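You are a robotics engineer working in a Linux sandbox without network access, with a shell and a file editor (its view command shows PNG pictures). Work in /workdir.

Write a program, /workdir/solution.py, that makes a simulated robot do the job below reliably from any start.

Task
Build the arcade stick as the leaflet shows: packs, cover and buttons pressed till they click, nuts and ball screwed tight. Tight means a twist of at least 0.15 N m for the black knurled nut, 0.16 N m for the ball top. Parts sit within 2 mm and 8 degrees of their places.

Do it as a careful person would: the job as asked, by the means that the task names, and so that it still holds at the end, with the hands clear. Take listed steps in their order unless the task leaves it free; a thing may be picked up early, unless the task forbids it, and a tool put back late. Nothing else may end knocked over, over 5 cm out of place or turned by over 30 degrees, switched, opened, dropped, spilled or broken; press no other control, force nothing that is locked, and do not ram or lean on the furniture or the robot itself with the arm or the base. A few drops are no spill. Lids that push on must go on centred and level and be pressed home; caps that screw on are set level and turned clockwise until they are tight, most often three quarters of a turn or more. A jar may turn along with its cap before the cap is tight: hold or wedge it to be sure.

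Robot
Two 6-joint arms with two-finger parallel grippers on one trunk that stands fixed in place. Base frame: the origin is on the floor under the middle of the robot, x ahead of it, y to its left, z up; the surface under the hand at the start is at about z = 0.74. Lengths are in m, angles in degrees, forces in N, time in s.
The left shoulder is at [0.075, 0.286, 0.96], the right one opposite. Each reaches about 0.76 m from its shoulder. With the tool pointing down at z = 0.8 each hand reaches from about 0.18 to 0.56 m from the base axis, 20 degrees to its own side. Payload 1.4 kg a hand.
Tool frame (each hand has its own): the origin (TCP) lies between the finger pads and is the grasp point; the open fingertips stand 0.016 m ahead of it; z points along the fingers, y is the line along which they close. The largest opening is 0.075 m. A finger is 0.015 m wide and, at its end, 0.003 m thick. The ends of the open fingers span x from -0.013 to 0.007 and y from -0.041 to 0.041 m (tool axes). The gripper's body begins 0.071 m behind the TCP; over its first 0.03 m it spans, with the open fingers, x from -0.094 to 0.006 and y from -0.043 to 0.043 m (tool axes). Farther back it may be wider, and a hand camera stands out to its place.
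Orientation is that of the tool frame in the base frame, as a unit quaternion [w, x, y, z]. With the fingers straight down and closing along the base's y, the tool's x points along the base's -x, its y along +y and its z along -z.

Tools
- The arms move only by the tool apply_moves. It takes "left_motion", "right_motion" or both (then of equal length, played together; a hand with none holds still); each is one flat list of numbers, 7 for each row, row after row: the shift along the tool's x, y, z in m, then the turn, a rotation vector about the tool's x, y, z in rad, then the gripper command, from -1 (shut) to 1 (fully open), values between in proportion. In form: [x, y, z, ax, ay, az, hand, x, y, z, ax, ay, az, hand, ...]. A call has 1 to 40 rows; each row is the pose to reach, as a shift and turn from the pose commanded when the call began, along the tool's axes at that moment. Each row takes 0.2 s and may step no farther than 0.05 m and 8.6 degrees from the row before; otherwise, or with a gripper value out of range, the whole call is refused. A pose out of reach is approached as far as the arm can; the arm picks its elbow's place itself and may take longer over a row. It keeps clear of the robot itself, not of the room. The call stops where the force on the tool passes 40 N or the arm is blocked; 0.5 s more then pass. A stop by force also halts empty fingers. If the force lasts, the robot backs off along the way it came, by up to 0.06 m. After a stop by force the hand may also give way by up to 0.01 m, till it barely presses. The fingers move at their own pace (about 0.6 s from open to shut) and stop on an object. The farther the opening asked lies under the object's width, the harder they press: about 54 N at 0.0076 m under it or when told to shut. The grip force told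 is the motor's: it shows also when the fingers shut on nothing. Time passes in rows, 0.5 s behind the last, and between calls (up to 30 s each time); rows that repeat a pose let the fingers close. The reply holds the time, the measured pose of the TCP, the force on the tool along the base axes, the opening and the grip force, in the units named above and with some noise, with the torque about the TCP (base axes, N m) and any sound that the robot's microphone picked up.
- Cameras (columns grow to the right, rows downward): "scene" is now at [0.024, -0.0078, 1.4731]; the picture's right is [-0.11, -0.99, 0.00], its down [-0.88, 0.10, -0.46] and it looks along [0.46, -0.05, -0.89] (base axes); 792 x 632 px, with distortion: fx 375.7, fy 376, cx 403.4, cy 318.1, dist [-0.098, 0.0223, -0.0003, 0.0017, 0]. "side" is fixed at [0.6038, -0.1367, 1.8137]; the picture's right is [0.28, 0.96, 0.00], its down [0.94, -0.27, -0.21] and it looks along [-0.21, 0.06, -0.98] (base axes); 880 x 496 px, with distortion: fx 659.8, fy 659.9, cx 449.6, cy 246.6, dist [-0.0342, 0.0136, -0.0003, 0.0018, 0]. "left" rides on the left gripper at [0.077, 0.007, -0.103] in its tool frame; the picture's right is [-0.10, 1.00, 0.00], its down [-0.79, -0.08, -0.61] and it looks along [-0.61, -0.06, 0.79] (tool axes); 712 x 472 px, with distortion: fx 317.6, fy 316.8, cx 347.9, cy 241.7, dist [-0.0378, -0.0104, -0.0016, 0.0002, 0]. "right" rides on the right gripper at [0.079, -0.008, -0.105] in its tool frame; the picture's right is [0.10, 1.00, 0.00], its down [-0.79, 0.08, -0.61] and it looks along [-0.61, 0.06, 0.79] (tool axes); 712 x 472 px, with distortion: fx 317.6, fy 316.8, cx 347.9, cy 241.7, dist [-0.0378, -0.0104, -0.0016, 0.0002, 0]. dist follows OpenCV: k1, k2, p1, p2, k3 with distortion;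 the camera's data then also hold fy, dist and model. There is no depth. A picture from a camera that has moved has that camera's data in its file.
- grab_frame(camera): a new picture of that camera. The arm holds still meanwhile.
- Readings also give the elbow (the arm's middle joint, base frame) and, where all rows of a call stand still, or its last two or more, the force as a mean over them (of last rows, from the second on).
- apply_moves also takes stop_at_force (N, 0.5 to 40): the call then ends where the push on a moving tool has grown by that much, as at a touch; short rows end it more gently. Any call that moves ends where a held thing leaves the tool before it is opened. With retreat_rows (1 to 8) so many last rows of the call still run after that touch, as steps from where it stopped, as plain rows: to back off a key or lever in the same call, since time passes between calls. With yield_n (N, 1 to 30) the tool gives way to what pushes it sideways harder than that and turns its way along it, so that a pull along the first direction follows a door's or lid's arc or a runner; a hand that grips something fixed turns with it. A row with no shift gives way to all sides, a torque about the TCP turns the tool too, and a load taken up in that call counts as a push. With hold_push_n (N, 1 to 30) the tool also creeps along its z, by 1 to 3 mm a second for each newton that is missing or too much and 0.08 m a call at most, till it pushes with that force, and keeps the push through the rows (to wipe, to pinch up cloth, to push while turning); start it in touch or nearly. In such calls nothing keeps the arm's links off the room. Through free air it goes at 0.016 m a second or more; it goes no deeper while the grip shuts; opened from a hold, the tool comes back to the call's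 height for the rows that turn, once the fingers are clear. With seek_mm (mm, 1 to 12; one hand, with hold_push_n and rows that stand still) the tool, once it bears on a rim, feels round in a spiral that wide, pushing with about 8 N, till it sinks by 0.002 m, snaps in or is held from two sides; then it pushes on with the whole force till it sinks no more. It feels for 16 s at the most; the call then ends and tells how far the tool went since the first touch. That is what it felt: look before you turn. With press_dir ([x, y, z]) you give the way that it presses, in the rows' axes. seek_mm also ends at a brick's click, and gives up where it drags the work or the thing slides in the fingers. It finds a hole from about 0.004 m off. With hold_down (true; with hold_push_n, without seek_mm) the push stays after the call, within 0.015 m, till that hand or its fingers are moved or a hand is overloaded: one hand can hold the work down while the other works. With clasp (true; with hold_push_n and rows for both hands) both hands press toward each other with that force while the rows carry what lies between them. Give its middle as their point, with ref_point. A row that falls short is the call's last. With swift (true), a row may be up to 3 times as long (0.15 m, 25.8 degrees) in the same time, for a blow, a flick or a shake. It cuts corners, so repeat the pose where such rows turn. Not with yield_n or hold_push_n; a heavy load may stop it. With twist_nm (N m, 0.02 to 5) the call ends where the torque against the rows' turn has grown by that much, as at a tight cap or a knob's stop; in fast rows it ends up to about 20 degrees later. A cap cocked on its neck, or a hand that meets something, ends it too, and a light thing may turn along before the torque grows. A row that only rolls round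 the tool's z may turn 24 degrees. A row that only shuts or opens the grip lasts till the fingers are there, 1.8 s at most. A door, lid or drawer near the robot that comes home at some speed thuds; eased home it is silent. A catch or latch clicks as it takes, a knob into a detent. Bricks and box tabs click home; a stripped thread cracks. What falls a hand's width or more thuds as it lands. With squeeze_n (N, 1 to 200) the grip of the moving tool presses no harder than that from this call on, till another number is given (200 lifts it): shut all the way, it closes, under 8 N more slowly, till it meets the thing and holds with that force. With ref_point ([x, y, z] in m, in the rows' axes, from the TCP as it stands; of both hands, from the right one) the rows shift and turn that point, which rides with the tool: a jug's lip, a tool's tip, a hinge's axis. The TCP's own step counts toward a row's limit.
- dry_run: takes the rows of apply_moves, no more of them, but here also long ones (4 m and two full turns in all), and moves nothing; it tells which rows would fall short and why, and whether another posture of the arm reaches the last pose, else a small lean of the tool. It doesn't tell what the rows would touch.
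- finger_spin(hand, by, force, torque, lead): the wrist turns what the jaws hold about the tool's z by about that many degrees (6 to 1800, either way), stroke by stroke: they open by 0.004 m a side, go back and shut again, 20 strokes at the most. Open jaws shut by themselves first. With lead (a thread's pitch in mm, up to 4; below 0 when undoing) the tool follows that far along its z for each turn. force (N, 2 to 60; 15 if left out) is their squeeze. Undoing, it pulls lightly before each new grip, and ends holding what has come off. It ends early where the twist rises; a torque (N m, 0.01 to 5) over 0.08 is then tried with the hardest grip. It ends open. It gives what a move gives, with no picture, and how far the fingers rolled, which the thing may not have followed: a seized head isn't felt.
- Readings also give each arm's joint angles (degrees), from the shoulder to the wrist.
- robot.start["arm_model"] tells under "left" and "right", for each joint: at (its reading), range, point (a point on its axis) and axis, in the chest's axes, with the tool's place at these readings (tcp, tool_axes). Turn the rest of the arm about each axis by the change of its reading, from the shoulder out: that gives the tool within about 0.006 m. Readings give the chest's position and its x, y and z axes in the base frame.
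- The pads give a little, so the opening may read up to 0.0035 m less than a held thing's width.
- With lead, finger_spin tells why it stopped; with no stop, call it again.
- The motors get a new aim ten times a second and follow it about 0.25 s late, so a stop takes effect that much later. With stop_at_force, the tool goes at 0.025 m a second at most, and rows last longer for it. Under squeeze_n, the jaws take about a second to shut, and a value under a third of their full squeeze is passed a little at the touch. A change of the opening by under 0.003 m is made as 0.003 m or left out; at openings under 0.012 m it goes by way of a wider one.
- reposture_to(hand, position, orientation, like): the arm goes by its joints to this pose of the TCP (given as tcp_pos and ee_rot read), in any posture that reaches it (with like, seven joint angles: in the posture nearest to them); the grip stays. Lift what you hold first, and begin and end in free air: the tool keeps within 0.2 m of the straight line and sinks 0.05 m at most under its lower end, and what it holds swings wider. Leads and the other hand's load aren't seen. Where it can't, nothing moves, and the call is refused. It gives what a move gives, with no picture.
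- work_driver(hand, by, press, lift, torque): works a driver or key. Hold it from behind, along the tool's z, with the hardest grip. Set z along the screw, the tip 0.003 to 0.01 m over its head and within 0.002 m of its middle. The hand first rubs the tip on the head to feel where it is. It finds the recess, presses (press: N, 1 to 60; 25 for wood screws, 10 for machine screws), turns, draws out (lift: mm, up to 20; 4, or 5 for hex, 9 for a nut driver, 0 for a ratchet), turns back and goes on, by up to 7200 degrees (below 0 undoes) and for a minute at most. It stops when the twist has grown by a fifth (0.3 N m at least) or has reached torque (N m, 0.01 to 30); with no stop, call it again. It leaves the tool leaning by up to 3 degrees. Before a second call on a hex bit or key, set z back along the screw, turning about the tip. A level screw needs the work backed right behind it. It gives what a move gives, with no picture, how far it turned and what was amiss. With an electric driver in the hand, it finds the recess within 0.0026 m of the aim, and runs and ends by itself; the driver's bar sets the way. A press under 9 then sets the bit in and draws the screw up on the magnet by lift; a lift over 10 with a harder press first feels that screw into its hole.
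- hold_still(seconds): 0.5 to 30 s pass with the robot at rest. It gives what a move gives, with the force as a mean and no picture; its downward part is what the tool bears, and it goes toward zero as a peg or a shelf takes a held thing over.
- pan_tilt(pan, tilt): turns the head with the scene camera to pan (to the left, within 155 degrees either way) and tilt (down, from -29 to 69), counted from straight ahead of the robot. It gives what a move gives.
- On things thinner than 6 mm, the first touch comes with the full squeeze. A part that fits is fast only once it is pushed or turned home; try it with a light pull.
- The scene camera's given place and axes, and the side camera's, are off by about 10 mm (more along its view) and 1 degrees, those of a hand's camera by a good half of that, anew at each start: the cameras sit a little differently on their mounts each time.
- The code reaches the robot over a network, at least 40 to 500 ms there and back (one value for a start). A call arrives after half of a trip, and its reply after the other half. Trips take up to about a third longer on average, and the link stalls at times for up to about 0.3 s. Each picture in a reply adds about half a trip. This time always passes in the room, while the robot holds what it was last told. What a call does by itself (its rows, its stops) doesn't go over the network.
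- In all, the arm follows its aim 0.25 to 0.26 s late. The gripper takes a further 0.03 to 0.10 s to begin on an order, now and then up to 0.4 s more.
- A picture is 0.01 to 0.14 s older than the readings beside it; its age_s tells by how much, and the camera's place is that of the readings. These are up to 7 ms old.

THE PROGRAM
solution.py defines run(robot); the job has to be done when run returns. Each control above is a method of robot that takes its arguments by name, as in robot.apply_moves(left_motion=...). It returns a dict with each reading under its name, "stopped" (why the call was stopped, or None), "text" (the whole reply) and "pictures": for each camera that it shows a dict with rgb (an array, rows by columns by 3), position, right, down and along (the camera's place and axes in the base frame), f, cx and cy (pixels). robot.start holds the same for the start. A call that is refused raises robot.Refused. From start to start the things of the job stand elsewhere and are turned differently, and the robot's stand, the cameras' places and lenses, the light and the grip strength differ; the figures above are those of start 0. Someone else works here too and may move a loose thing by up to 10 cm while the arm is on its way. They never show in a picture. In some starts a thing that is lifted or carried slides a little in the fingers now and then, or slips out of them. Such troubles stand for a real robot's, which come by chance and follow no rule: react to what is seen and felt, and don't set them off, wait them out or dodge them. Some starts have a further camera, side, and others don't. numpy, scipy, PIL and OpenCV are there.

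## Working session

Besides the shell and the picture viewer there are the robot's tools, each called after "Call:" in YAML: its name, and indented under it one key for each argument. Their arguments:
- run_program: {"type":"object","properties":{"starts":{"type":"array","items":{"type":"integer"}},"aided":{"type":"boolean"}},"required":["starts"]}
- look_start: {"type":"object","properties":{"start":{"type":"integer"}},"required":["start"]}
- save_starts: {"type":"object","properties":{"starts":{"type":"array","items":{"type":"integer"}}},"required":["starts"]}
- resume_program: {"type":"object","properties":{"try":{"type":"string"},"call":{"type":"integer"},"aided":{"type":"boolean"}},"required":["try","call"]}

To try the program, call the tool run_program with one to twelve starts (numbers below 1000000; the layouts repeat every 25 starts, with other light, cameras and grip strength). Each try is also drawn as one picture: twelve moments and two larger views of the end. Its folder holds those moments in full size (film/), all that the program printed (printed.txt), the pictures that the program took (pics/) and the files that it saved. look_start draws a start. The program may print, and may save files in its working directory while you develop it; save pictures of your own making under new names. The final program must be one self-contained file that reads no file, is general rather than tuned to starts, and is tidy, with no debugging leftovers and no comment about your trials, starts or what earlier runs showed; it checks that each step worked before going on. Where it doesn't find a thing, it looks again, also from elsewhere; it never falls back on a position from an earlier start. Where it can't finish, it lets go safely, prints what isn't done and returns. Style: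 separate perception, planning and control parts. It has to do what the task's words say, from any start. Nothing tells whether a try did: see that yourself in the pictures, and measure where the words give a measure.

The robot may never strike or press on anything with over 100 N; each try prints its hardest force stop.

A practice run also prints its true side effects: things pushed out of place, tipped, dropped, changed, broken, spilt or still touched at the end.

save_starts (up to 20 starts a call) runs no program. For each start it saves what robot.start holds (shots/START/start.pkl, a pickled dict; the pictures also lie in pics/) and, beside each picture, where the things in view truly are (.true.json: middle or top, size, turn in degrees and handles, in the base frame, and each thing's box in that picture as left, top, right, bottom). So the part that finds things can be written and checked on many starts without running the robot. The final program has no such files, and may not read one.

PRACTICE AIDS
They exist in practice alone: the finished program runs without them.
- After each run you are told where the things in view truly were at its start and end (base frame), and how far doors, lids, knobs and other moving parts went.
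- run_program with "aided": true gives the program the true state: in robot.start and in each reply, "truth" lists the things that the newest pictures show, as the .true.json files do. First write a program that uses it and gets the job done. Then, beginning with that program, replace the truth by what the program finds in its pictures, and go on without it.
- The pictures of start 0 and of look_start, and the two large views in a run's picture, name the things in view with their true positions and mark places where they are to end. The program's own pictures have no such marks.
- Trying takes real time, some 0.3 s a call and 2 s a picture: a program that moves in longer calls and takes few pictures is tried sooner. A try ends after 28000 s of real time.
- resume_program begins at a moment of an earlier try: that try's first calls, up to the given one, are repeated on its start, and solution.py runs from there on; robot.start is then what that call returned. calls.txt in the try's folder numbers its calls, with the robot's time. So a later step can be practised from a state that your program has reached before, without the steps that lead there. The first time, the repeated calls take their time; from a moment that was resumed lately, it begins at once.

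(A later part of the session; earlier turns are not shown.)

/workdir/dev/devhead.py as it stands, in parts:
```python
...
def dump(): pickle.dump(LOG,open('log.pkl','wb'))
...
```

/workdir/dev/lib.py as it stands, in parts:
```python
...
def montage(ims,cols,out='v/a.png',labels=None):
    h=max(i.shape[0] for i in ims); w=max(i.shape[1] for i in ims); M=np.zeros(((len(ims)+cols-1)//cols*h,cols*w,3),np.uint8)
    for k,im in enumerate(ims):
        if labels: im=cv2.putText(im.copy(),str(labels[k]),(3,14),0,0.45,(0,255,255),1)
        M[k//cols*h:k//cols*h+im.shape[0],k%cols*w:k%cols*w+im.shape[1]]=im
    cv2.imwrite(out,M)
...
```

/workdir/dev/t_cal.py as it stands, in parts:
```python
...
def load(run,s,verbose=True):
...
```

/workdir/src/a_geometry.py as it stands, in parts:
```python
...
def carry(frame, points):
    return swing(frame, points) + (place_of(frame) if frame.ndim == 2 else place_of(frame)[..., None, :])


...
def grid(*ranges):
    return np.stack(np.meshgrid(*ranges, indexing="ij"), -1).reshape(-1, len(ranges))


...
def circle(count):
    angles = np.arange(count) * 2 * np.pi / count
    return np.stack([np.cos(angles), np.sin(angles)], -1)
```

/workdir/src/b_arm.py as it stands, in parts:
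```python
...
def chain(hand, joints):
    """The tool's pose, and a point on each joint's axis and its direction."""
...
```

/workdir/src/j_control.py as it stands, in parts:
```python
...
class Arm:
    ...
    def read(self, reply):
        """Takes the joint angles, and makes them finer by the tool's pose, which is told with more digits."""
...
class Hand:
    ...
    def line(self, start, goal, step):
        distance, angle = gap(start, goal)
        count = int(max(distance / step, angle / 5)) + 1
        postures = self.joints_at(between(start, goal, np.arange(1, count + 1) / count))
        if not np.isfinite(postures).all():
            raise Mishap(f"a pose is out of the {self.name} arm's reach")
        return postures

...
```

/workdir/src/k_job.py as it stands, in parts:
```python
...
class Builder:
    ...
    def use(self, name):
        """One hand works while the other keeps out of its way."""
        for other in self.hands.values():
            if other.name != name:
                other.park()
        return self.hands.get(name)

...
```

```bash
cd /workdir && cat src/k_job.py dev/devhead.py dev/e7.py dev/e8.py dev/e9.py dev/lib.py dev/build.py dev/fake.py dev/t_plan.py
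```

```text
# ======================================================================================================================
# The job
# ======================================================================================================================

class Builder:
    def __init__(self, robot):
        self.robot, self.world = robot, World()
        self.hands = {name: Hand(robot, name, self.world) for name in SIDES}
        self.planners = {name: hand.planner for name, hand in self.hands.items()}

    def use(self, name):
        """One hand works while the other keeps out of its way."""
        for other in self.hands.values():
            if other.name != name:
                other.park()
        return self.hands.get(name)

    def scene_picture(self):
        self.use(None)
        self.robot.pan_tilt(pan=0, tilt=58)
        return Picture(self.robot.grab_frame(camera="scene")["pictures"]["scene"])

    def find_case(self):
        picture = self.scene_picture()
        guess = search_case(picture, picture.free, shift(0.475, 0, CASE_TOP), 0.2, range(-6, 7, 3))
        fit = fit_pose(CASE_FACE, [(picture, picture.free)], guess, belief(15, 1), reaches=(3, 2, 2))
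        yaw = np.arctan2(fit.frame[1, 0], fit.frame[0, 0]) / DEG
        self.world.set_case(shift(*place_of(fit.frame)[:2], CASE_TOP) @ turn(Z, yaw))

    def calibrate(self, name):
        hand = self.use(name)
        for posture in hand.planner.practice_views(hand.arm.joints, 6):
            hand.go_by_joints(posture)
            hand.look()

    # Finding and taking a part ---------------------------------------------------------------------------------------

    def observe(self, hand, part, reach):
        picture = hand.look()
        view = picture, picture.without(self.world.hulls(but=part, loose=False))
        _, frame = best_shift(part.kind.shape, *view, part.frame, reach / picture.pixel_size(place_of(part.frame)))
        frame = pose(frame[:3, :3], picture.on_level(picture.project(place_of(frame)), part.frame[2, 3])[0])
        part.views = part.views[-1:] + [view]
        fit = refine_resting(self.world, part.kind, frame, part.views)
        say("observe", part.kind.name, "support %.2f" % fit.support, fit.count, offset_of(fit.frame, part.frame) / PU)  # dev
        note("fit", picture=picture, number=picture.number, kind=part.kind.name, frame=fit.frame, support=fit.support)  # dev
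        part.frame, part.support = fit.frame, fit.support

    def inspect(self, hand, part):
        tool = hand.planner.viewpoint(place_of(part.frame), hand.arm.joints, but=part)
        hand.go(tool, FULL_OPENING)
        self.observe(hand, part, 12 * MM)

    def take(self, part, route):
        grasp = route.grasp()
        if grasp is None:
            raise Mishap(f"no hand can take the {part.kind.name}")
        hand = self.use(grasp.hand)
        if not part.views:
            self.inspect(hand, part)
            grasp = route.grasp(favoured=grasp)
            hand = self.use(grasp.hand)
        hand.go(moved(grasp.tool, HOVER * Z), grasp.width + 2 * FINGER_GAP)
        before = part.frame
        self.observe(hand, part, 4 * MM)
        goal = part.frame @ inverse(before) @ grasp.tool
        if part.kind.is_round:
            goal = moved(grasp.tool, place_of(part.frame) - place_of(before))
        for _ in range(3):
            hand.glide(goal, 7 * MM, settle=True)
            miss = offset_of(hand.tool, goal)
            say("at grasp", miss / PU)  # dev
            if abs(miss[2]) < 2 * MM and norm(miss[:2]) < 2.5 * MM:
                break
        in_hand = inverse(goal) @ part.frame
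        in_hand = moved(in_hand, (carry(inverse(hand.tool), place_of(part.frame)) - place_of(in_hand)) * [1, 0, 1])
        hand.grip(0, 200)
        say("gripped", hand.arm.opening, hand.arm.reply[hand.name + "_grasp_force"], grasp.width)  # dev
        if abs(hand.arm.opening - grasp.width) > 4 * MM:
            hand.grip(grasp.width + 2 * FINGER_GAP)
            hand.rise(HOVER)
            raise Mishap(f"the fingers missed the {part.kind.name}")
        hand.part, hand.in_hand, hand.width = part, in_hand, grasp.width
        part.state, part.views = "held", []
        hand.rise(HOVER)
        self.check_held(hand, 2.0)
        return hand

    def check_held(self, hand, play):
        picture = hand.look()
        fit = fit_held(picture, hand.part.kind, picture.tool, hand.in_hand, play)
        say("held", hand.part.kind.name, "support %.2f" % fit.support, fit.count, offset_of(fit.frame, hand.in_hand) / PU)  # dev
        note("fit", picture=picture, number=picture.number, kind=hand.part.kind.name, frame=picture.tool @ fit.frame, support=fit.support)  # dev
        hand.in_hand = fit.frame

    def let_go(self, hand, state, opening=2.5 * MM):
        part, hand.part = hand.part, None
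        part.frame, part.state = hand.tool @ hand.in_hand, state
        hand.grip(hand.width + 2 * opening)

    def set_down(self, hand, tool):
        part = hand.part
        hand.go(moved(tool, 0.02 * Z))
        hand.glide(moved(tool, -3 * MM * Z), 3 * MM)
        self.let_go(hand, "loose")
        part.frame = self.world.resting(part.kind, levelled(part.kind, part.frame), place_of(part.frame))
        hand.rise(HOVER)

    def fetch(self, part, step):
        """Brings the part into a hand that can put it in its place; gives that hand and its pose there."""
        for _ in range(5):
            route = Route(self.world, self.planners, part, step)
            hand = self.take(part, route)
            tool, at_seat = route.destination(hand.name, inverse(hand.in_hand), hand.width)
            if at_seat:
                return hand, tool
            if tool is None:
                raise Mishap("nowhere to go")
            self.set_down(hand, tool)
        raise Mishap(f"the {part.kind.name} could not be turned the right way")

    # Mounting a part --------------------------------------------------------------------------------------------------

    def press(self, part, point):
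        """Presses straight down on a point with the shut fingers, harder and harder, till the part clicks."""
        tools = tool_pose(point, *grid(np.arange(0, 360, 15), np.arange(-30, 46, 7.5)).T) @ shift(0, 0, -FINGERTIP)
        costs = {name: hand.planner.pose_costs(moved(tools, 5 * MM * Z), 0, self.world.obstacles(name, part), 0.02)
                 + np.nan_to_num(abs(hand.calibration.joints(tools, False) - hand.arm.joints).max(1)) / 60
                 for name, hand in self.hands.items()}
        hand = self.use(min(costs, key=lambda name: costs[name].min()))
        tool = tools[costs[hand.name].argmin()]
        hand.go(moved(tool, 0.012 * Z), 0, settle=True)
        hand.glide(moved(tool, -8 * MM * Z), 4 * MM)
        touch = hand.arm.joints
        for force in (7, 12, 17, 22, 27, 31):
            aim = hand.arm.bearing(touch, -force * Z)
            through = hand.arm.play([(hand.arm.aim + aim) / 2, aim])
            say("press", force, offset_of(hand.tool, tool) / PU, hand.arm.reply[hand.name + "_wrist_force"])  # dev
            if hand.arm.clicked() or not through:
                break
        hand.arm.play(np.linspace(hand.arm.aim, touch, 4)[1:])
        say("released", offset_of(hand.tool, tool) / PU)  # dev
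        hand.rise(HOVER)
        hand.look()  # dev


import os,pickle,time,re,traceback,sys
np.set_printoptions(precision=2,suppress=True,linewidth=190)
NOW=[0]; LOG=[]; ROBOT=[None]; NCALL=[0]
def note(tag,**kw):
    if 'picture' in kw:
        p=kw.pop('picture'); kw.update(camera=p.camera,told=p.told,tool=getattr(p,'tool',None)); p.number=NCALL[0]
    LOG.append(dict(tag=tag,call=NCALL[0],cpu=time.process_time(),**kw))
    if tag=='say': 
        with open('say.txt','a') as f: f.write('%d %.0fs %s\n'%(NCALL[0],NOW[0],kw['text']))
def say(*a): note('say',text=' '.join(str(x) for x in a))
def dump(): pickle.dump(LOG,open('log.pkl','wb'))
class Counted:
    def __init__(s,r): s.r=r; s.start=r.start; s.Refused=r.Refused
    def __getattr__(s,n):
        def f(**kw):
            NCALL[0]+=1; r=getattr(s.r,n)(**kw); NOW[0]=r.get('t',NOW[0])
            if 'truth' in r: LOG.append(dict(tag='truth',call=NCALL[0],truth=r['truth']))
            extra=[l for l in r.get('text','').split('\n') if not re.match(r'(t:|stops so far|left_|right_|chest|head |(left|right) joints allow)',l)]
            if n!='grab_frame' and (extra or r.get('stopped')): say('   >>',n,r.get('stopped'),' | '.join(e for e in extra if not r.get('stopped') or r['stopped'] not in e)[:400])
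            return r
        return f
PU=np.array([MM]*3+[DEG]*3)

START=int(re.search(r'start(\d+)',os.getcwd()).group(1)) if 'start' in os.getcwd() else 0
NAMES={'lever':LEVER,'sleeve':SLEEVE,'washer':WASHER,'battery':BATTERY,'encoder':ENCODER,'cover':COVER,'nut':NUT,'ball':BALL,**{c+' button':k for c,k in BUTTONS.items()}}
def kind_of(n): return [k for s,k in NAMES.items() if s in n][0]
def seed(W,s):
    T=pickle.load(open('/workdir/dev/truth.pkl','rb'))[s]; w=[t for t in T if 'washer' in t['name']][0]['centre']; M=W.case@inverse(shift(w[0]+.066,w[1]-.255,CASE_TOP))
    for t in T:
        k=kind_of(t['name']); fr=turn(Z,t['yaw']+{BATTERY:180,ENCODER:180,LEVER:90}.get(k,0)); c=carry(M,np.array(t['centre']))
        if 3<t['tilt']<60 and k is not BALL:
            l=W.on_bench(c); d=np.r_[l[:2]-MAT_AREA[0],MAT_AREA[1]-l[:2]]; fr=turn(np.cross(Z,np.array([-X,-Y,X,Y])[d.argmin()]),t['tilt'])@fr
        W.parts.append(Part(k,pose((M@fr)[:3,:3],c),'loose' if t['tilt']<30 else 'odd'))
def run(robot):
    robot=Counted(robot)
    try: main(robot)
    except Exception: traceback.print_exc(); say(traceback.format_exc())
    dump()
RNG=np.random.default_rng(START)
def force(h): return h.arm.reply[h.name+'_wrist_force']
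def tool_for(h,frame): return frame@inverse(h.in_hand)
def m_swing(h,entry,depth):
    lined=h.joints_at(tool_for(h,entry)); hover=h.swung(lined,place_of(h.in_hand),entry[2,3]+3.5*MM)
    h.follow([hover]+settling(hover)); say('  hover',h.miss(h.arm.joints,h.in_hand,entry)/PU)
    low=h.swung(h.arm.joints,place_of(h.in_hand),entry[2,3]-depth)[1]+FRICTION[1]
    h.follow([np.r_[h.arm.aim[0],a,h.arm.aim[2:]] for a in np.linspace(h.arm.joints[1]+.5,low,5)])
def down_path(h,entry,top,depth,n): return h.joints_at(tool_for(h,moved(entry,np.linspace(top,-depth,n)[:,None]*Z)))
def m_shake(h,entry,depth,amp=1.6,n=16):
    q=down_path(h,entry,4*MM,depth,n); h.follow([q[0],*shaken(np.vstack([q[:1]]*4+[q]),amp,amp),q[-1]+FRICTION*np.sign(q[-1]-q[0])*.5])
def m_circle(h,entry,depth,amp=1.6,n=20):
    q=down_path(h,entry,3*MM,depth,n); q=np.vstack([q[:1]]*4+[q]); k=np.arange(len(q))[:,None]
    sw=np.cos(k*np.array([2*np.pi/3,np.pi,np.pi,np.pi,2*np.pi/3,np.pi]))*np.array([1,-1,1,1,-1,1])*amp*FRICTION
    h.follow([q[0],*(q-SAG+sw),q[-1]+FRICTION*np.sign(q[-1]-q[0])*.5])
def m_seek(h,entry,depth):
    h.glide(tool_for(h,moved(entry,3*MM*Z)),settle=True); h.glide(tool_for(h,moved(entry,-1*MM*Z)))
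    d=swing(inverse(h.tool),-Z)
    h.arm.play([h.arm.aim]*3,hold_push_n=8,seek_mm=4,press_dir=d.tolist()); h.arm.aim_known=False; say('  seek',[l for l in h.arm.reply['text'].split('\n') if 'ft_torque' in l and h.name in l],force(h))
def m_tilt(h,entry,depth,kind,sides=None):
    sx,sy=RNG.choice([-1,1],2) if sides is None else sides; half=np.abs(kind.shape.corners).max(0); corner=np.array([sx*half[0],sy*half[1],kind.shape.corners[:,2].min()])
    def at(tilt,off,z): return moved(entry@about(corner,turn(Y,sx*tilt*half[1]/half[0])@turn(X,-sy*tilt)),swing(entry,np.array([-sx,-sy,0.])*off)+z*Z)
    push=swing(entry,np.array([sx,sy,0.]))
    h.glide(tool_for(h,at(9,2.5*MM,4*MM)),settle=True)
    q=h.joints_at(tool_for(h,np.array([at(9,2.5*MM,z*MM) for z in (1,-2,-4.5)]+[at(9,0,-4*MM),at(9,0,-4*MM),at(9,0,-4*MM),at(7,0,-4.5*MM),at(4,0,-5*MM),at(2,0,-5.5*MM),at(0,0,-6*MM),at(0,0,-6*MM)])))
    q=h.arm.lead(q); lat=[0,0,0,1.5,3,3.5,3.5,3,2.5,1.5,0]; dn=[0,0,0,.5,1,1,2,3,4,4,2]
    h.follow([h.arm.bearing(a,push*l-Z*d) for a,l,d in zip(q,lat,dn)])
def pull_out(h,entry):
    if not h.arm.aim_known:
        a=h.arm; a.play([a.aim]); say('  after seek',offset_of(h.tool@h.in_hand,entry)/PU,force(h)); a.play([h.planner.raised(a.aim,z) for z in (.02,.04,.06,.075)]); a.find_aim(a.joints); h.go(tool_for(h,moved(entry,.015*Z)))
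    else: h.glide(tool_for(h,moved(entry,.013*Z)),6*MM)
def trials(b,h,st,seat,methods,n,depth=6*MM):
    entry=moved(seat,st.entry*Z)
    for k in range(n):
        name=methods[k%len(methods)]; t0=NOW[0]
        {'swing':lambda:m_swing(h,entry,depth),'shake':lambda:m_shake(h,entry,depth),'shake2':lambda:m_shake(h,entry,depth,2.3),'circle':lambda:m_circle(h,entry,depth),'circle2':lambda:m_circle(h,entry,depth,2.3),
         'seek':lambda:m_seek(h,entry,depth),'tilt':lambda:m_tilt(h,entry,depth,st.kind)}[name]()
        e=offset_of(h.tool@h.in_hand,entry)/PU; t=NOW[0]-t0; f=force(h); h.look(); tr=[x for x in LOG[-3:] if x['tag']=='truth'][-1]['truth']
        tr=min([x for x in tr if kind_of(x['name']) is st.kind] or [dict(centre=[0,0,0],tilt=-1)],key=lambda x:-x['centre'][2])
        say('TRIAL',st.kind.name.split()[-1],name,'%.1fs'%t,'read',e[:3],'cam',offset_of(h.tool@h.in_hand,entry)[:3]/MM,'true z %.0f tilt %d'%((tr['centre'][2]-entry[2,3])/MM,tr['tilt']),f)
        if k>=n-4 and (tr['centre'][2]-entry[2,3])<-3*MM and h.arm.aim_known or k==n-1: return
        pull_out(h,entry); b.check_held(h,1.5)
def bring(b,st):
    ps=[p for p in b.world.parts if p.kind is st.kind and p.state=='loose']; p=min(ps,key=lambda p:-p.frame[1,3]); say('=====',st.kind.name)
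    h,tool=b.fetch(p,st); seat=moved(tool@h.in_hand,-st.let_go*Z); h.go(tool_for(h,moved(seat,(st.entry+.016)*Z))); b.check_held(h,1); return h,p,seat
def finish(b,h,p,st,seat):
    if not h.arm.aim_known: h.arm.play([h.planner.raised(h.arm.aim,.02)])
    else: h.glide(tool_for(h,moved(seat,(st.let_go-2*MM)*Z)))
    say('lowered',offset_of(h.tool@h.in_hand,seat)/PU)
    b.let_go(h,'mounted'); p.frame=seat; h.rise(HOVER+st.entry/2); h.look(); tell(st)
    if st.finish=='press': b.press(p,place_of(seat)+(st.kind.shape.corners[:,2].max()+1.5*MM)*Z); tell(st)
def tell(st):
    tr=[x for x in LOG if x['tag']=='truth'][-1]['truth']; say('  truth',[(t['centre'],t['yaw'],t['tilt']) for t in tr if kind_of(t['name']) is st.kind and t['centre'][2]>.785])
def mount_lever(b):
    st=LEAFLET_STEPS[3]; h,p,seat=bring(b,st); h.glide(tool_for(h,moved(seat,.030*Z)),settle=True); h.glide(tool_for(h,moved(seat,.016*Z)))
    m_shake(h,moved(seat,.012*Z),7*MM); say('lever',offset_of(h.tool@h.in_hand,seat)/PU); finish(b,h,p,st,seat)
def screw(b,h,p,st,seat,squeeze,swift,tips):
    a=h.arm; axis=place_of(seat); entry=moved(seat,st.entry*Z)
    m_shake(h,entry,7*MM); say('on thread',offset_of(h.tool@h.in_hand,seat)/PU,force(h)); h.look(); tell(st)
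    def turned(tool,ang): return about(axis,turn(Z,ang))@tool
    def span(tool,sign):
        ang=sign*np.arange(5,230,5.); ok=np.isfinite(h.planner.reach_costs(turned(tool,ang)))&(room_for(turned(tool,ang),hand_spheres(h.width+.012),b.world.obstacles(h.name,p))[0]>-.002); return ang[np.argmin(np.r_[ok,False])-1]-5*sign if ok[0] else 0
    tool=tool_for(h,moved(seat,(st.entry-5*MM)*Z)); end=span(tool,-1); q=a.lead(h.joints_at(turned(tool,np.linspace(0,end,int(-end/8)+2)[1:])))
    h.follow([a.bearing(x,-3*Z) for x in q]); say('first stroke',end,offset_of(h.tool@h.in_hand,seat)/PU); total=-end
    yaw=np.arctan2(*axis_of(turned(tool,end),0)[1::-1])/DEG+180; tool=tool_pose(np.r_[axis[:2],CASE_TOP+tips+FINGERTIP],yaw)@shift(.001)
    back=span(tool,1); step=18 if swift else 8; ang=np.linspace(0,back,int(back/step)+2); Q=h.joints_at(turned(tool,ang)); Qb=h.joints_at(turned(tool,np.linspace(0,back,int(back/18)+2))); wide=h.width+.016; h.part=None
    def regrip(sq):
        a.play([a.aim],wide); a.play(a.lead(Qb),swift=True); e=offset_of(h.tool,turned(tool,back))/PU; a.play([a.aim],0,squeeze_n=sq); return e
    for k in range(22):
        t0=NOW[0]; e=regrip(squeeze); w=a.opening; ok=a.play(a.lead(Q[::-1][1:]),swift=swift,twist_nm=0.12)
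        done=back-np.interp(-a.joints[5]*np.sign(Q[0,5]-Q[-1,5]),-Q[:,5]*np.sign(Q[0,5]-Q[-1,5]),ang); total+=done
        say('stroke',k,'%.1fs'%(NOW[0]-t0),'turned %.0f total %.0f'%(done,total),'grip err',e[:3],w,'end',offset_of(h.tool,tool)[:3]/MM,a.reply[h.name+'_ft_torque'],force(h))
        if k%3==0 or not ok: h.look(); tell(st)
        if not ok:
            a.play([a.aim],wide); h.rise(.03); a.find_aim(a.joints); h.go(moved(tool,.03*Z),wide); h.glide(tool)
            STOPS.append(k)
            if len(STOPS)>1 and STOPS[-2]==k-1: break
    for sq,tq in ((squeeze,None),(200,.2),(200,.35),(200,.5),(200,None)):
        regrip(sq); j0=a.joints.copy(); rows=a.lead(h.joints_at(turned(tool,back-np.linspace(0,30,11)[1:])))
        ok=a.play([*rows,rows[-1],rows[-1]],**({'twist_nm':tq} if tq else {})); say('tighten',sq,tq,'dq',a.joints-j0,'lag',a.joints-rows[-1],a.reply[h.name+'_ft_torque'],force(h),a.reply[h.name+'_grasp_force']); h.look(); tell(st)
        a.play([a.aim],wide); Qb=Qb[-2:]
        if not ok: h.rise(.03); a.find_aim(a.joints); h.go(moved(turned(tool,back-20),.03*Z),wide); h.glide(turned(tool,back-20))
    h.rise(.04); h.look(); tell(st)
STOPS=[]
def main(robot):
    s=START%25; task=START//25; b=Builder(robot); b.find_case(); seed(b.world,s); del b.hands['right'],b.planners['right']; b.calibrate('left'); S=LEAFLET_STEPS
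    if task in (1,2,3,4,5,6):
        st=S[{1:0,2:1,3:1,4:0,5:2,6:2}[task]]; h,p,seat=bring(b,st)
        trials(b,h,st,seat,{1:['swing','shake','tilt'],2:['circle','shake2','tilt','circle2'],3:['seek','tilt','shake'],4:['circle2','seek','circle','shake2'],5:['shake','circle','swing'],6:['circle2','shake2','seek','shake']}[task],16,4*MM if st is S[2] else 6*MM); finish(b,h,p,st,seat)
    else:
        mount_lever(b)
        if task in (7,8): st=S[4+task-7]; h,p,seat=bring(b,st); screw(b,h,p,st,seat,{7:10,8:18}[task],True,.008)
        if task in (9,10): st=S[8]; h,p,seat=bring(b,st); screw(b,h,p,st,seat,{9:8,10:15}[task],True,.044)
        if task in (11,12):
            st=S[6]; h,p,seat=bring(b,st); m_shake(h,moved(seat,st.entry*Z),6*MM,n=10)
            if task==12: m_shake(h,moved(seat,.031*Z),5*MM); say('sleeve',offset_of(h.tool@h.in_hand,seat)/PU)
            b.let_go(h,'mounted'); p.frame=seat; h.rise(.03); h.look(); tell(st)
            st=S[7]; h,p,seat=bring(b,st); trials(b,h,st,seat,['shake','circle','swing','circle2'],12,5*MM); finish(b,h,p,st,seat)
def main(robot):
    s=START%25; b=Builder(robot); b.find_case(); seed(b.world,s); note('case',case=b.world.case); T=pickle.load(open('/workdir/dev/truth.pkl','rb'))[s]
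    for name in ('left','right'):
        b.calibrate(name); h=b.hands[name]; todo=[]
        for p,t in zip(b.world.parts,T):
            if (p.frame[1,3]>0)!=(name=='left'): continue
            n=2 if t['tilt']>3 or p.kind is BALL else int(p.kind in (SLEEVE,LEVER,COVER,ENCODER) and s%2==0 or p.kind in (NUT,WASHER,BATTERY) and s%2==1)
            if n: todo.append((p,n))
        if name=='right': todo+=[(Part(NUT,b.world.case@shift(x,-.33,-.04)),1) for x in (-.1,.07)]
        for p,n in todo:
            eyes=[]
            for k in range(n):
                tool=h.planner.viewpoint(place_of(p.frame),h.arm.joints,but=p,avoid=eyes,steepest=90 if k==0 else 55)
                if tool is None: say('no view',p.kind.name); continue
                h.go(tool,FULL_OPENING); pic=h.look(); eyes.append(pic.eye); note('target',kind=p.kind.name,frame=p.frame,number=pic.number)
def main(robot):
    b=Builder(robot); name='left' if START%2 else 'right'; h=b.use(name); a=h.arm; sg=SIDES[name]; rng=np.random.default_rng(START); n=0
    h.go_by_joints(solve_joints(name,tool_pose([.36,.15*sg,.9],0)))
    while n<330:
        if START<4: T=tool_pose([rng.uniform(.19,.29),sg*rng.uniform(-.15,.5),rng.uniform(.755,.9)],rng.uniform(0,360),rng.uniform(-40,55))@turn(X,rng.uniform(-25,25))
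        else: T=tool_pose([rng.uniform(.2,.75),sg*rng.uniform(-.25,.6),rng.uniform(.755,.9)],rng.uniform(0,360),rng.uniform(-60,70))@turn(X,rng.uniform(-35,35))
        q=solve_joints(name,T)
        if not np.isfinite(q).all() or (q<JOINT_LIMITS[:,0]).any() or (q>JOINT_LIMITS[:,1]).any(): continue
        room=room_for(T[None],hand_spheres(.05),[Obstacle(CHEST,np.eye(4),.025)])[0][0]
        if START<4 and not -.04<room<.0199: continue
        if START>=4 and np.isfinite(strain(q)) and strain(q)<.6: continue
        qs=np.linspace(a.aim,q,5)[1:]; st=untwist(inverse(chain(name,a.aim)[0])@chain(name,qs)[0])
        try: r=robot.r.dry_run(**{name+'_motion':np.c_[st,np.full(4,.33)].ravel().tolist()})
        except Exception as e: r=dict(text=str(e))
        LOG.append(dict(tag='dry',hand=name,q=q,text=r['text'])); n+=1
import glob,pickle,time,sys,json
for f in sorted(glob.glob('/workdir/src/[a-h]_*.py')): exec(compile(open(f).read(),f,'exec'))
np.set_printoptions(precision=2,suppress=True,linewidth=190)
def quaternion_pose(place,w): return pose(Rotation.from_quat(np.roll(w,-1)).as_matrix(),place)
def overlay(pic,items,centre=None,half=60,sc=4,free=None):
    c=pic.project(place_of(items[0][1]) if centre is None else centre); x0,y0=np.round(c).astype(int)-half
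    im=(255*(pic.rgb/255.)**.7).astype(np.uint8)
    if free is not None: im=np.where(free[...,None]>0,im,im//2+np.uint8([0,0,60]))
    im=cv2.warpAffine(im[...,::-1].copy(),np.array([[sc,0,-x0*sc],[0,sc,-y0*sc]],float),(int(2*half*sc),)*2,flags=cv2.INTER_CUBIC)
    for sh,fr in items:
        e,_,px,ac=pic.edge_lines(sh,fr)
        for u,k in zip(px,e['sort']): cv2.circle(im,tuple(np.round((u-[x0,y0])*sc).astype(int).tolist()),1,(255,0,255) if k==MARK else (255,255,0),-1)
    return im
def montage(ims,cols,out='v/a.png',labels=None):
    h=max(i.shape[0] for i in ims); w=max(i.shape[1] for i in ims); M=np.zeros(((len(ims)+cols-1)//cols*h,cols*w,3),np.uint8)
    for k,im in enumerate(ims):
        if labels: im=cv2.putText(im.copy(),str(labels[k]),(3,14),0,0.45,(0,255,255),1)
        M[k//cols*h:k//cols*h+im.shape[0],k%cols*w:k%cols*w+im.shape[1]]=im
    cv2.imwrite(out,M)
class Run:
    def __init__(s,d):
        s.d=d if '/' in d else glob.glob('/workdir/runs/'+d+'*')[0]; s.L=pickle.load(open(s.d+'/log.pkl','rb'))
        s.files=sorted(f for f in glob.glob(s.d+'/pics/*.png') if not f.split('/')[-1].startswith('000'))
        s.looks=[l for l in s.L if l['tag']=='look']; hf=[f for f in s.files if 'scene' not in f and 'side' not in f]
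        for l,f in zip(s.looks,hf): l['file']=f
        s.by={l['call']:l for l in s.looks}; s.scenes=[f for f in s.files if 'scene' in f]
    def raw(s,f):
        j=json.load(open(f[:-4]+'.json')); j['rgb']=cv2.imread(f)[...,::-1]; return Picture(j)
    def pic(s,call):
        l=s.by[min(s.by,key=lambda c:abs(c-call))]; p=s.raw(l['file']); p.camera=l['camera']; p.tool=l['tool']; p.call=l['call']; p.hand=l['hand']
        p.free=p.without([carry(p.tool,x) for x in hand_hulls(l['opening'])],3); return p
    def fit(s,call): return [l for l in s.L if l['tag']=='fit' and l['call']==call][-1]
KINDS={k.name:k for k in (BATTERY,ENCODER,COVER,LEVER,NUT,SLEEVE,WASHER,BALL,*BUTTONS.values())}
import glob,sys
# usage: build.py [final | extra files...]
src=''.join(open(f).read() for f in sorted(glob.glob('/workdir/src/[a-z]_*.py')))
if sys.argv[1:]==['final']:
    src=''.join(l for l in src.splitlines(True) if not l.rstrip().endswith('# dev'))
else:
    src+='\n'+open('/workdir/dev/devhead.py').read()+''.join('\n'+open(f).read() for f in sys.argv[1:])
open('/workdir/solution.py','w').write(src.rstrip()+'\n'); compile(src,'solution.py','exec'); print(len(src.splitlines()),'lines')
# offline smoke test: perfect arm, blank pictures, no perception
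import sys,os,pickle; start=int(sys.argv[1]); d=f'/tmp/fake_start{start}'; os.makedirs(d,exist_ok=True); src=open('/workdir/solution.py').read(); st=pickle.load(open(f'/workdir/shots/{start%25}/start.pkl','rb')); TR=pickle.load(open('/workdir/dev/truth.pkl','rb'))[start%25]
os.chdir(d); open('say.txt','w').close(); exec(compile(src,'solution.py','exec'))
class Fake:
    class Refused(Exception): pass
    def __init__(s): s.start=st; s.t=0; s.q={h:np.delete(st[h+'_joint angles'],2) for h in SIDES}; s.w={h:.075 for h in SIDES}; s.width=0
    def reply(s):
        r=dict(t=s.t,stopped=None,text='t: 0',truth=TR)
        for h in SIDES:
            T=chain(h,s.q[h])[0]; r.update({h+'_joint angles':np.insert(s.q[h],2,0),h+'_tcp_pos':place_of(T),h+'_ee_rot':np.roll(Rotation.from_matrix(T[:3,:3]).as_quat(),1),h+'_gripper_width':s.w[h],h+'_grasp_force':0,h+'_wrist_force':[0,0,0],h+'_ft_torque':[0,0,0]})
        return r
    def apply_moves(s,left_motion=None,right_motion=None,**kw):
        for h,m in (('left',left_motion),('right',right_motion)):
            if m is None: continue
            m=np.reshape(m,(-1,7)); assert len(m)<=40 and np.isfinite(m).all(); T=np.concatenate([np.eye(4)[None],twist(m[:,:6])]); d,a=gap(T[:-1],T[1:]); k=3 if kw.get('swift') else 1; assert d.max()<=.05*k and a.max()<=8.6*k
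            q=solve_joints(h,chain(h,s.q[h])[0]@T[1:]); assert np.isfinite(q).all() and (q>JOINT_LIMITS[:,0]).all() and (q<JOINT_LIMITS[:,1]).all(),q
            s.q[h]=q[-1]; w=(m[-1,6]+1)/2*.075; s.w[h]=w if w>0 else (s.w[h]-.01 if s.w[h]!=s.width else s.width); s.width=s.w[h] if w<=0 else -1; s.t+=.2*len(m)+.8
        return s.reply()
    def reposture_to(s,hand,like,**kw): s.q[hand]=np.delete(like,2); return s.reply()
    def pan_tilt(s,**kw): return s.reply()
    def grab_frame(s,camera): p=dict(st['pictures'][camera]); p['rgb']=p['rgb']*0+100; return dict(pictures={camera:p},truth=TR)
w=[t for t in TR if 'washer' in t['name']][0]['centre']
Builder.find_case=lambda s:(s.use(None),s.world.set_case(shift(w[0]+.066,w[1]-.255,CASE_TOP)))
best_shift=lambda shape,p,free,frame,*a:(0,frame); search_case=lambda p,f,g,*a:g
run(Fake()); os.system('tail -n %s say.txt | cut -c1-200'%(sys.argv[2] if len(sys.argv)>2 else 3))
exec(open('dev/lib.py').read()); exec(open('src/i_planning.py').read())
TR=pickle.load(open('dev/truth.pkl','rb'))
NAMES={'lever':LEVER,'sleeve':SLEEVE,'washer':WASHER,'battery':BATTERY,'encoder':ENCODER,'cover':COVER,'nut':NUT,'ball':BALL,**{c+' button':k for c,k in BUTTONS.items()}}
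def kind_of(n): return [k for s,k in NAMES.items() if s in n][0]
def truth_world(s,rng):
    T=TR[s]; w=[t for t in T if 'washer' in t['name']][0]['centre']; W=World(); W.set_case(shift(w[0]+.065,w[1]-.255,CASE_TOP))
    for t in T:
        k=kind_of(t['name']); yaw=t['yaw']+{BATTERY:180,ENCODER:180,LEVER:90}.get(k,0); fr=turn(Z,yaw); c=np.array(t['centre'])
        if t['tilt']>70 or k is BALL: fr=turn(Z,rng.uniform(0,360))@turn(Y,t['tilt'])
        elif t['tilt']>3:
            l=W.on_bench(c); d=np.r_[l[:2]-MAT_AREA[0],MAT_AREA[1]-l[:2]]; out=np.array([-X,-Y,X,Y])[d.argmin()]; fr=turn(np.cross(Z,out),t['tilt'])@fr
        W.parts.append(Part(k,pose(fr[:3,:3],c)))
    return W
if __name__=='__main__':
  print({k.name:len(k.grasps) for k in NAMES.values()})
  for s in map(int,sys.argv[1:]):
    rng=np.random.default_rng(s); W=truth_world(s,rng); PL={h:Planner(W,Calibration(h,shift(.078,0,-.104))) for h in SIDES}; t0=time.time(); out=[]
    for p in PL.values(): p.calibration.terms[6:]=0
    for st in LEAFLET_STEPS:
        ps=[p for p in W.parts if p.kind is st.kind and p.state=='loose']
        if not ps: W.parts.append(Part(st.kind,W.case@st.seat,'mounted')); continue
        p=ps[0]; R=Route(W,PL,p,st); txt=st.kind.name.split()[0]+':'
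        for n in range(6):
            g=R.grasp()
            if g is None: txt+='NOGRASP(seat %s)'%[round(float(c.min()),1) for c in R.seat_costs.values()]; break
            G=inverse(p.frame)@g.tool; tool,seat=R.destination(g.hand,G,g.width)
            if tool is None: txt+='NODEST'; break
            txt+=f"{g.hand[0].upper()}{angle_between(axis_of(g.tool),-Z):.0f}>{angle_between(axis_of(tool),-Z):.0f} "
            p.frame=tool@inverse(G)
            if seat: break
            p.frame=moved(p.frame,-1.5*MM*Z)
        p.frame=W.case@st.seat; p.state='mounted'; out.append(txt)
    print(s,'%.1fs'%(time.time()-t0),' '.join(out))
```

View /workdir/start0/pics/000_scene.png

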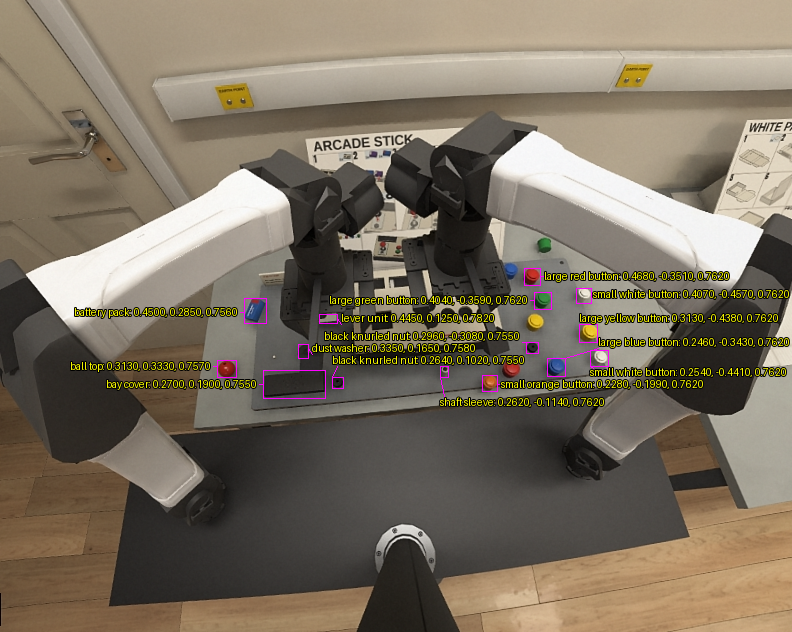

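```bash
cd /workdir && cat > dev/t_dry.py <<'EOF'
exec(open('dev/lib.py').read())
import re,collections
D=[]
for s in (1,2,3,5,6):
    L=pickle.load(open(f'runs/013_start{s}/log.pkl','rb')); D+=[dict(l,s=s) for l in L if l['tag']=='dry']
print(len(D))
C=collections.Counter(); ex={}
for d in D:
    k=re.sub(r'-?[\d.]+','#',d['text']); C[k]+=1; ex[k]=d
for k,n in C.most_common(25): print(n,ex[k]['s'],ex[k]['q'],repr(ex[k]['text'][:600]))
EOF
python3 dev/t_dry.py
```

```text
1650
1313 6 [ -27.34  -18.52  155.09   35.76   80.46 -113.4 ] 'every row is in reach'
141 5 [ 32.33   7.95 151.29  16.05  71.23 -40.83] "left hand would fall short: row 4 (row 4: the arm would meet the robot's body; short by 0.019 m and 7.0 degrees; no clear posture reaches the last pose from here; it does with the tool turned by [-4.0, 14.0, -4.0] degrees about the base axes)"
91 6 [ 39.68 -16.97 160.84  29.18 127.56 106.12] "right hand would fall short: row 4 (row 4: the arm would meet the robot's body; short by 0.01 m and 5.0 degrees; no clear posture reaches the last pose from here; it does with the tool turned by [-3.0, 12.0, -8.0] degrees about the base axes)"
35 5 [ 60.3   16.08 161.5   -7.39 111.32 -97.72] "left hand would fall short: row 4 (row 4: the arm would meet the robot's body; short by 0.032 m and 37.0 degrees; no clear posture reaches the last pose from here)"
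22 6 [ -83.35   14.05  154.72   26.57   22.23 -108.41] "right hand would fall short: row 4 (row 4: the arm would meet the robot's body; short by 0.027 m and 18.0 degrees; no clear posture reaches the last pose from here)"
8 5 [-22.92 -60.17 169.88  19.7   77.44   9.4 ] "left hand would fall short: row 3, 4 (row 3: the arm would meet the robot's body; short by 0.007 m and 2.0 degrees; no clear posture reaches the last pose from here; it does with the tool turned by [8.0, 6.0, 11.0] degrees about the base axes)"
8 6 [ 80.86  10.57 160.13 -18.13 112.36 -99.36] "right hand would fall short: row 3, 4 (row 3: the arm would meet the robot's body; short by 0.023 m and 20.0 degrees; no clear posture reaches the last pose from here)"
7 5 [  68.94   34.56   89.72   80.61  116.16 -114.  ] 'left hand would fall short: row 4 (row 4: joint 6 at its end (1 is at the shoulder); short by 0.021 m and 101.0 degrees; another posture of the arm reaches the last pose)'
6 5 [ 83.38   4.13 167.16 -20.34 147.79  75.8 ] "left hand would fall short: row 3, 4 (row 3: the arm would meet the robot's body; short by 0.047 m and 18.0 degrees; no clear posture reaches the last pose from here)"
5 6 [  65.34   30.14  101.48   50.62  109.32 -114.66] 'right hand would fall short: row 4 (row 4: joint 6 at its end (1 is at the shoulder); short by 0.026 m and 105.0 degrees; another posture of the arm reaches the last pose)'
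5 6 [ 85.02 -12.49 166.72 -11.18 150.71  47.46] "right hand would fall short: row 3, 4 (row 3: the arm would meet the robot's body; short by 0.008 m and 3.0 degrees; no clear posture reaches the last pose from here; it does with the tool turned by [-13.0, 18.0, -20.0] degrees about the base axes)"
2 2 [  76.66   28.11  111.14   13.7   111.62 -113.06] 'right hand would fall short: row 4 (row 4: joint 6 at its end (1 is at the shoulder); short by 0.038 m and 108.0 degrees; no clear posture reaches the last pose from here; it does with the tool turned by [-13.0, 0.0, -7.0] degrees about the base axes)'
2 5 [  71.12   64.89   85.5    22.69  154.36 -116.61] 'left hand would fall short: row 4 (row 4: joint 6 at its end (1 is at the shoulder); short by 0.029 m and 91.0 degrees; no clear posture reaches the last pose from here; it does with the tool turned by [7.0, -3.0, 13.0] degrees about the base axes)'
1 5 [ 63.87  19.26 162.46   9.38 156.94 112.57] "left hand would fall short: row 2, 3, 4 (row 2: the arm would meet the robot's body; short by 0.009 m and 3.0 degrees; no clear posture reaches the last pose from here)"
1 5 [ 81.71  76.29  35.59  87.85 116.76 -98.35] 'left hand would fall short: row 4 (row 4: joint 4 at its end (1 is at the shoulder); short by 0.112 m and 300.0 degrees; no clear posture reaches the last pose from here)'
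1 6 [  0.06 -65.05 168.16  26.12  90.54  26.34] "right hand would fall short: row 4 (row 4: the arm would meet the robot's body; short by 0.031 m and 10.0 degrees; another posture of the arm reaches the last pose)"
1 6 [-83.09  21.56 167.08  -0.68  31.33  94.44] 'right hand would fall short: row 4 (row 4: joint 3 at its end (1 is at the shoulder); short by 0.02 m and 95.0 degrees; no clear posture reaches the last pose from here)'
1 6 [  80.12   52.12   92.57   -0.76  128.76 -115.55] "right hand would fall short: row 4 (row 4: the arm can't take that pose from this posture; short by 0.107 m and 257.0 degrees; no clear posture reaches the last pose from here; it does with the tool turned by [-19.0, 22.0, -8.0] degrees about the base axes)"
```

```bash
cd /workdir && cat >> dev/t_dry.py <<'EOF'
print('-----')
for d in D:
    if 'joint' in d['text'] or "can't take" in d['text']: print(d['s'],d['hand'],d['q'],d['text'][30:120])
import matplotlib; matplotlib.use('Agg'); import matplotlib.pyplot as plt
R=[]
for d in D:
    if 'joint' in d['text'] or "can't take" in d['text']: continue
    T=chain('left',d['q'])[0]; m=re.search(r'short by ([\d.]+) m and ([\d.]+)',d['text'])
    R.append((d['q'],T,'body' in d['text'],float(m.group(1)) if m else 0,d['s']))
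pickle.dump(R,open('dev/dry.pkl','wb'))
fig,ax=plt.subplots(2,3,figsize=(18,12))
for r,(loc,nm) in zip(ax.ravel(),[((0,0,0),'tcp'),((-.044,0,-.1),'body'),((.078,0,-.104),'cam'),((-.044,0,-.166),'wrist'),((-.09,0,-.088),'back'),((-.044,0,-.24),'w4')]):
    P=np.array([carry(x[1],np.array(loc)) for x in R]); bad=np.array([x[2] for x in R])
    r.scatter(P[~bad,0],P[~bad,1],s=6,c='g'); r.scatter(P[bad,0],P[bad,1],s=8,c='r'); r.set_title(nm); r.set_aspect('equal'); r.set_xlim(0,.5); r.grid()
plt.tight_layout(); plt.savefig('v/a.png',dpi=70)
EOF
python3 dev/t_dry.py | sed -n '/-----/,$p'
```

```text
-----
1 left [  66.68   13.11  125.87   45.69  100.96 -117.37] w 4 (row 4: joint 6 at its end (1 is at the shoulder); short by 0.02 m and 102.0 degrees; 
2 right [  70.96   48.65   67.8    75.53   73.74 -114.57] ow 4 (row 4: joint 6 at its end (1 is at the shoulder); short by 0.042 m and 120.0 degrees
2 right [  76.66   28.11  111.14   13.7   111.62 -113.06] ow 4 (row 4: joint 6 at its end (1 is at the shoulder); short by 0.038 m and 108.0 degrees
3 left [  70.22   31.65   92.02   76.58   95.95 -109.28] w 4 (row 4: joint 6 at its end (1 is at the shoulder); short by 0.026 m and 117.0 degrees;
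3 left [  71.58   34.65   83.1    79.4   103.35 -108.47] w 4 (row 4: joint 6 at its end (1 is at the shoulder); short by 0.028 m and 114.0 degrees;
3 left [  73.16   27.46   93.35   52.78  104.43 -112.6 ] w 4 (row 4: joint 6 at its end (1 is at the shoulder); short by 0.034 m and 110.0 degrees;
5 left [  82.2    58.79   61.12   61.75  145.24 -114.7 ] w 4 (row 4: joint 4 at its end (1 is at the shoulder); short by 0.126 m and 289.0 degrees;
5 left [-87.35 -17.9  171.93 -12.32  48.49 112.16] w 4 (row 4: joint 6 at its end (1 is at the shoulder); short by 0.026 m and 80.0 degrees; 
5 left [  80.33   24.89  110.27   10.7   106.72 -116.75] w 4 (row 4: joint 6 at its end (1 is at the shoulder); short by 0.044 m and 105.0 degrees;
5 left [  68.94   34.56   89.72   80.61  116.16 -114.  ] w 4 (row 4: joint 6 at its end (1 is at the shoulder); short by 0.021 m and 101.0 degrees;
5 left [  71.12   64.89   85.5    22.69  154.36 -116.61] w 4 (row 4: joint 6 at its end (1 is at the shoulder); short by 0.029 m and 91.0 degrees; 
5 left [ 81.71  76.29  35.59  87.85 116.76 -98.35] w 4 (row 4: joint 4 at its end (1 is at the shoulder); short by 0.112 m and 300.0 degrees;
6 right [-72.07  -6.15 149.53   6.96  86.3  112.57] ow 4 (row 4: joint 6 at its end (1 is at the shoulder); short by 0.043 m and 95.0 degrees;
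6 right [  65.84   37.37  110.61    0.07   91.3  -116.33] ow 4 (row 4: joint 6 at its end (1 is at the shoulder); short by 0.037 m and 105.0 degrees
6 right [-83.09  21.56 167.08  -0.68  31.33  94.44] ow 4 (row 4: joint 3 at its end (1 is at the shoulder); short by 0.02 m and 95.0 degrees; 
6 right [  80.12   52.12   92.57   -0.76  128.76 -115.55] ow 4 (row 4: the arm can't take that pose from this posture; short by 0.107 m and 257.0 de
6 right [-70.03  21.89 139.55  20.23  41.77 114.69] ow 4 (row 4: joint 6 at its end (1 is at the shoulder); short by 0.027 m and 81.0 degrees;
6 right [-73.01  27.36 118.88  37.67  77.14 117.56] ow 4 (row 4: joint 6 at its end (1 is at the shoulder); short by 0.046 m and 99.0 degrees;
6 right [  65.34   30.14  101.48   50.62  109.32 -114.66] ow 4 (row 4: joint 6 at its end (1 is at the shoulder); short by 0.026 m and 105.0 degreesTraceback (most recent call last):
  File "/workdir/dev/t_dry.py", line 14, in <module>
    import matplotlib; matplotlib.use('Agg'); import matplotlib.pyplot as plt
    ^^^^^^^^^^^^^^^^^
ModuleNotFoundError: No module named 'matplotlib'
```

```bash
cd /workdir && python3 - <<'EOF'
s=open('dev/t_dry.py').read()
s=s[:s.index("import matplotlib")]+s[s.index("R=[]"):s.index("fig,ax")]
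open('dev/t_dry.py','w').write(s)
EOF
python3 dev/t_dry.py >/dev/null; cat > dev/t_dry2.py <<'EOF'
exec(open('dev/lib.py').read())
R=pickle.load(open('dev/dry.pkl','rb')); Q=np.array([r[0] for r in R]); T=np.array([r[1] for r in R]); bad=np.array([r[2] for r in R]); sh=np.array([r[3] for r in R]); S=np.array([r[4] for r in R])
def plot(P,ij,lo,hi,title):
    im=np.full((500,500,3),255,np.uint8)
    for v in np.arange(-1,2,.05):
        for a in (0,1):
            u=int((v-lo[a])/(hi[a]-lo[a])*500); cv2.line(im,(u,0) if a==0 else (0,500-u),(u,500) if a==0 else (500,500-u),(220,220,220) if round(v*20)%2 else (170,170,170))
    for p,b in zip(P,bad):
        u=(p[ij]-lo)/(np.array(hi)-lo)*500; cv2.circle(im,(int(u[0]),500-int(u[1])),2,(0,0,255) if b else (0,160,0),-1)
    cv2.putText(im,title+f' {lo} {hi}',(3,14),0,.45,(0,0,0)); return im
if __name__=='__main__':
    ims=[]
    for loc,nm in [((0,0,0),'tcp'),((-.044,0,-.088),'body'),((-.044,0,-.166),'wrist')]:
        P=carry(T,np.array([loc]))[:,0]; ims+=[plot(P,[0,1],np.array([0,-.3]),[.5,.7],nm),plot(P,[0,2],np.array([0,.7]),[.5,1.2],nm)]
    montage([ims[i] for i in (0,2,4,1,3,5)],3)
EOF
python3 dev/t_dry2.py
```

```text
(no output)
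```

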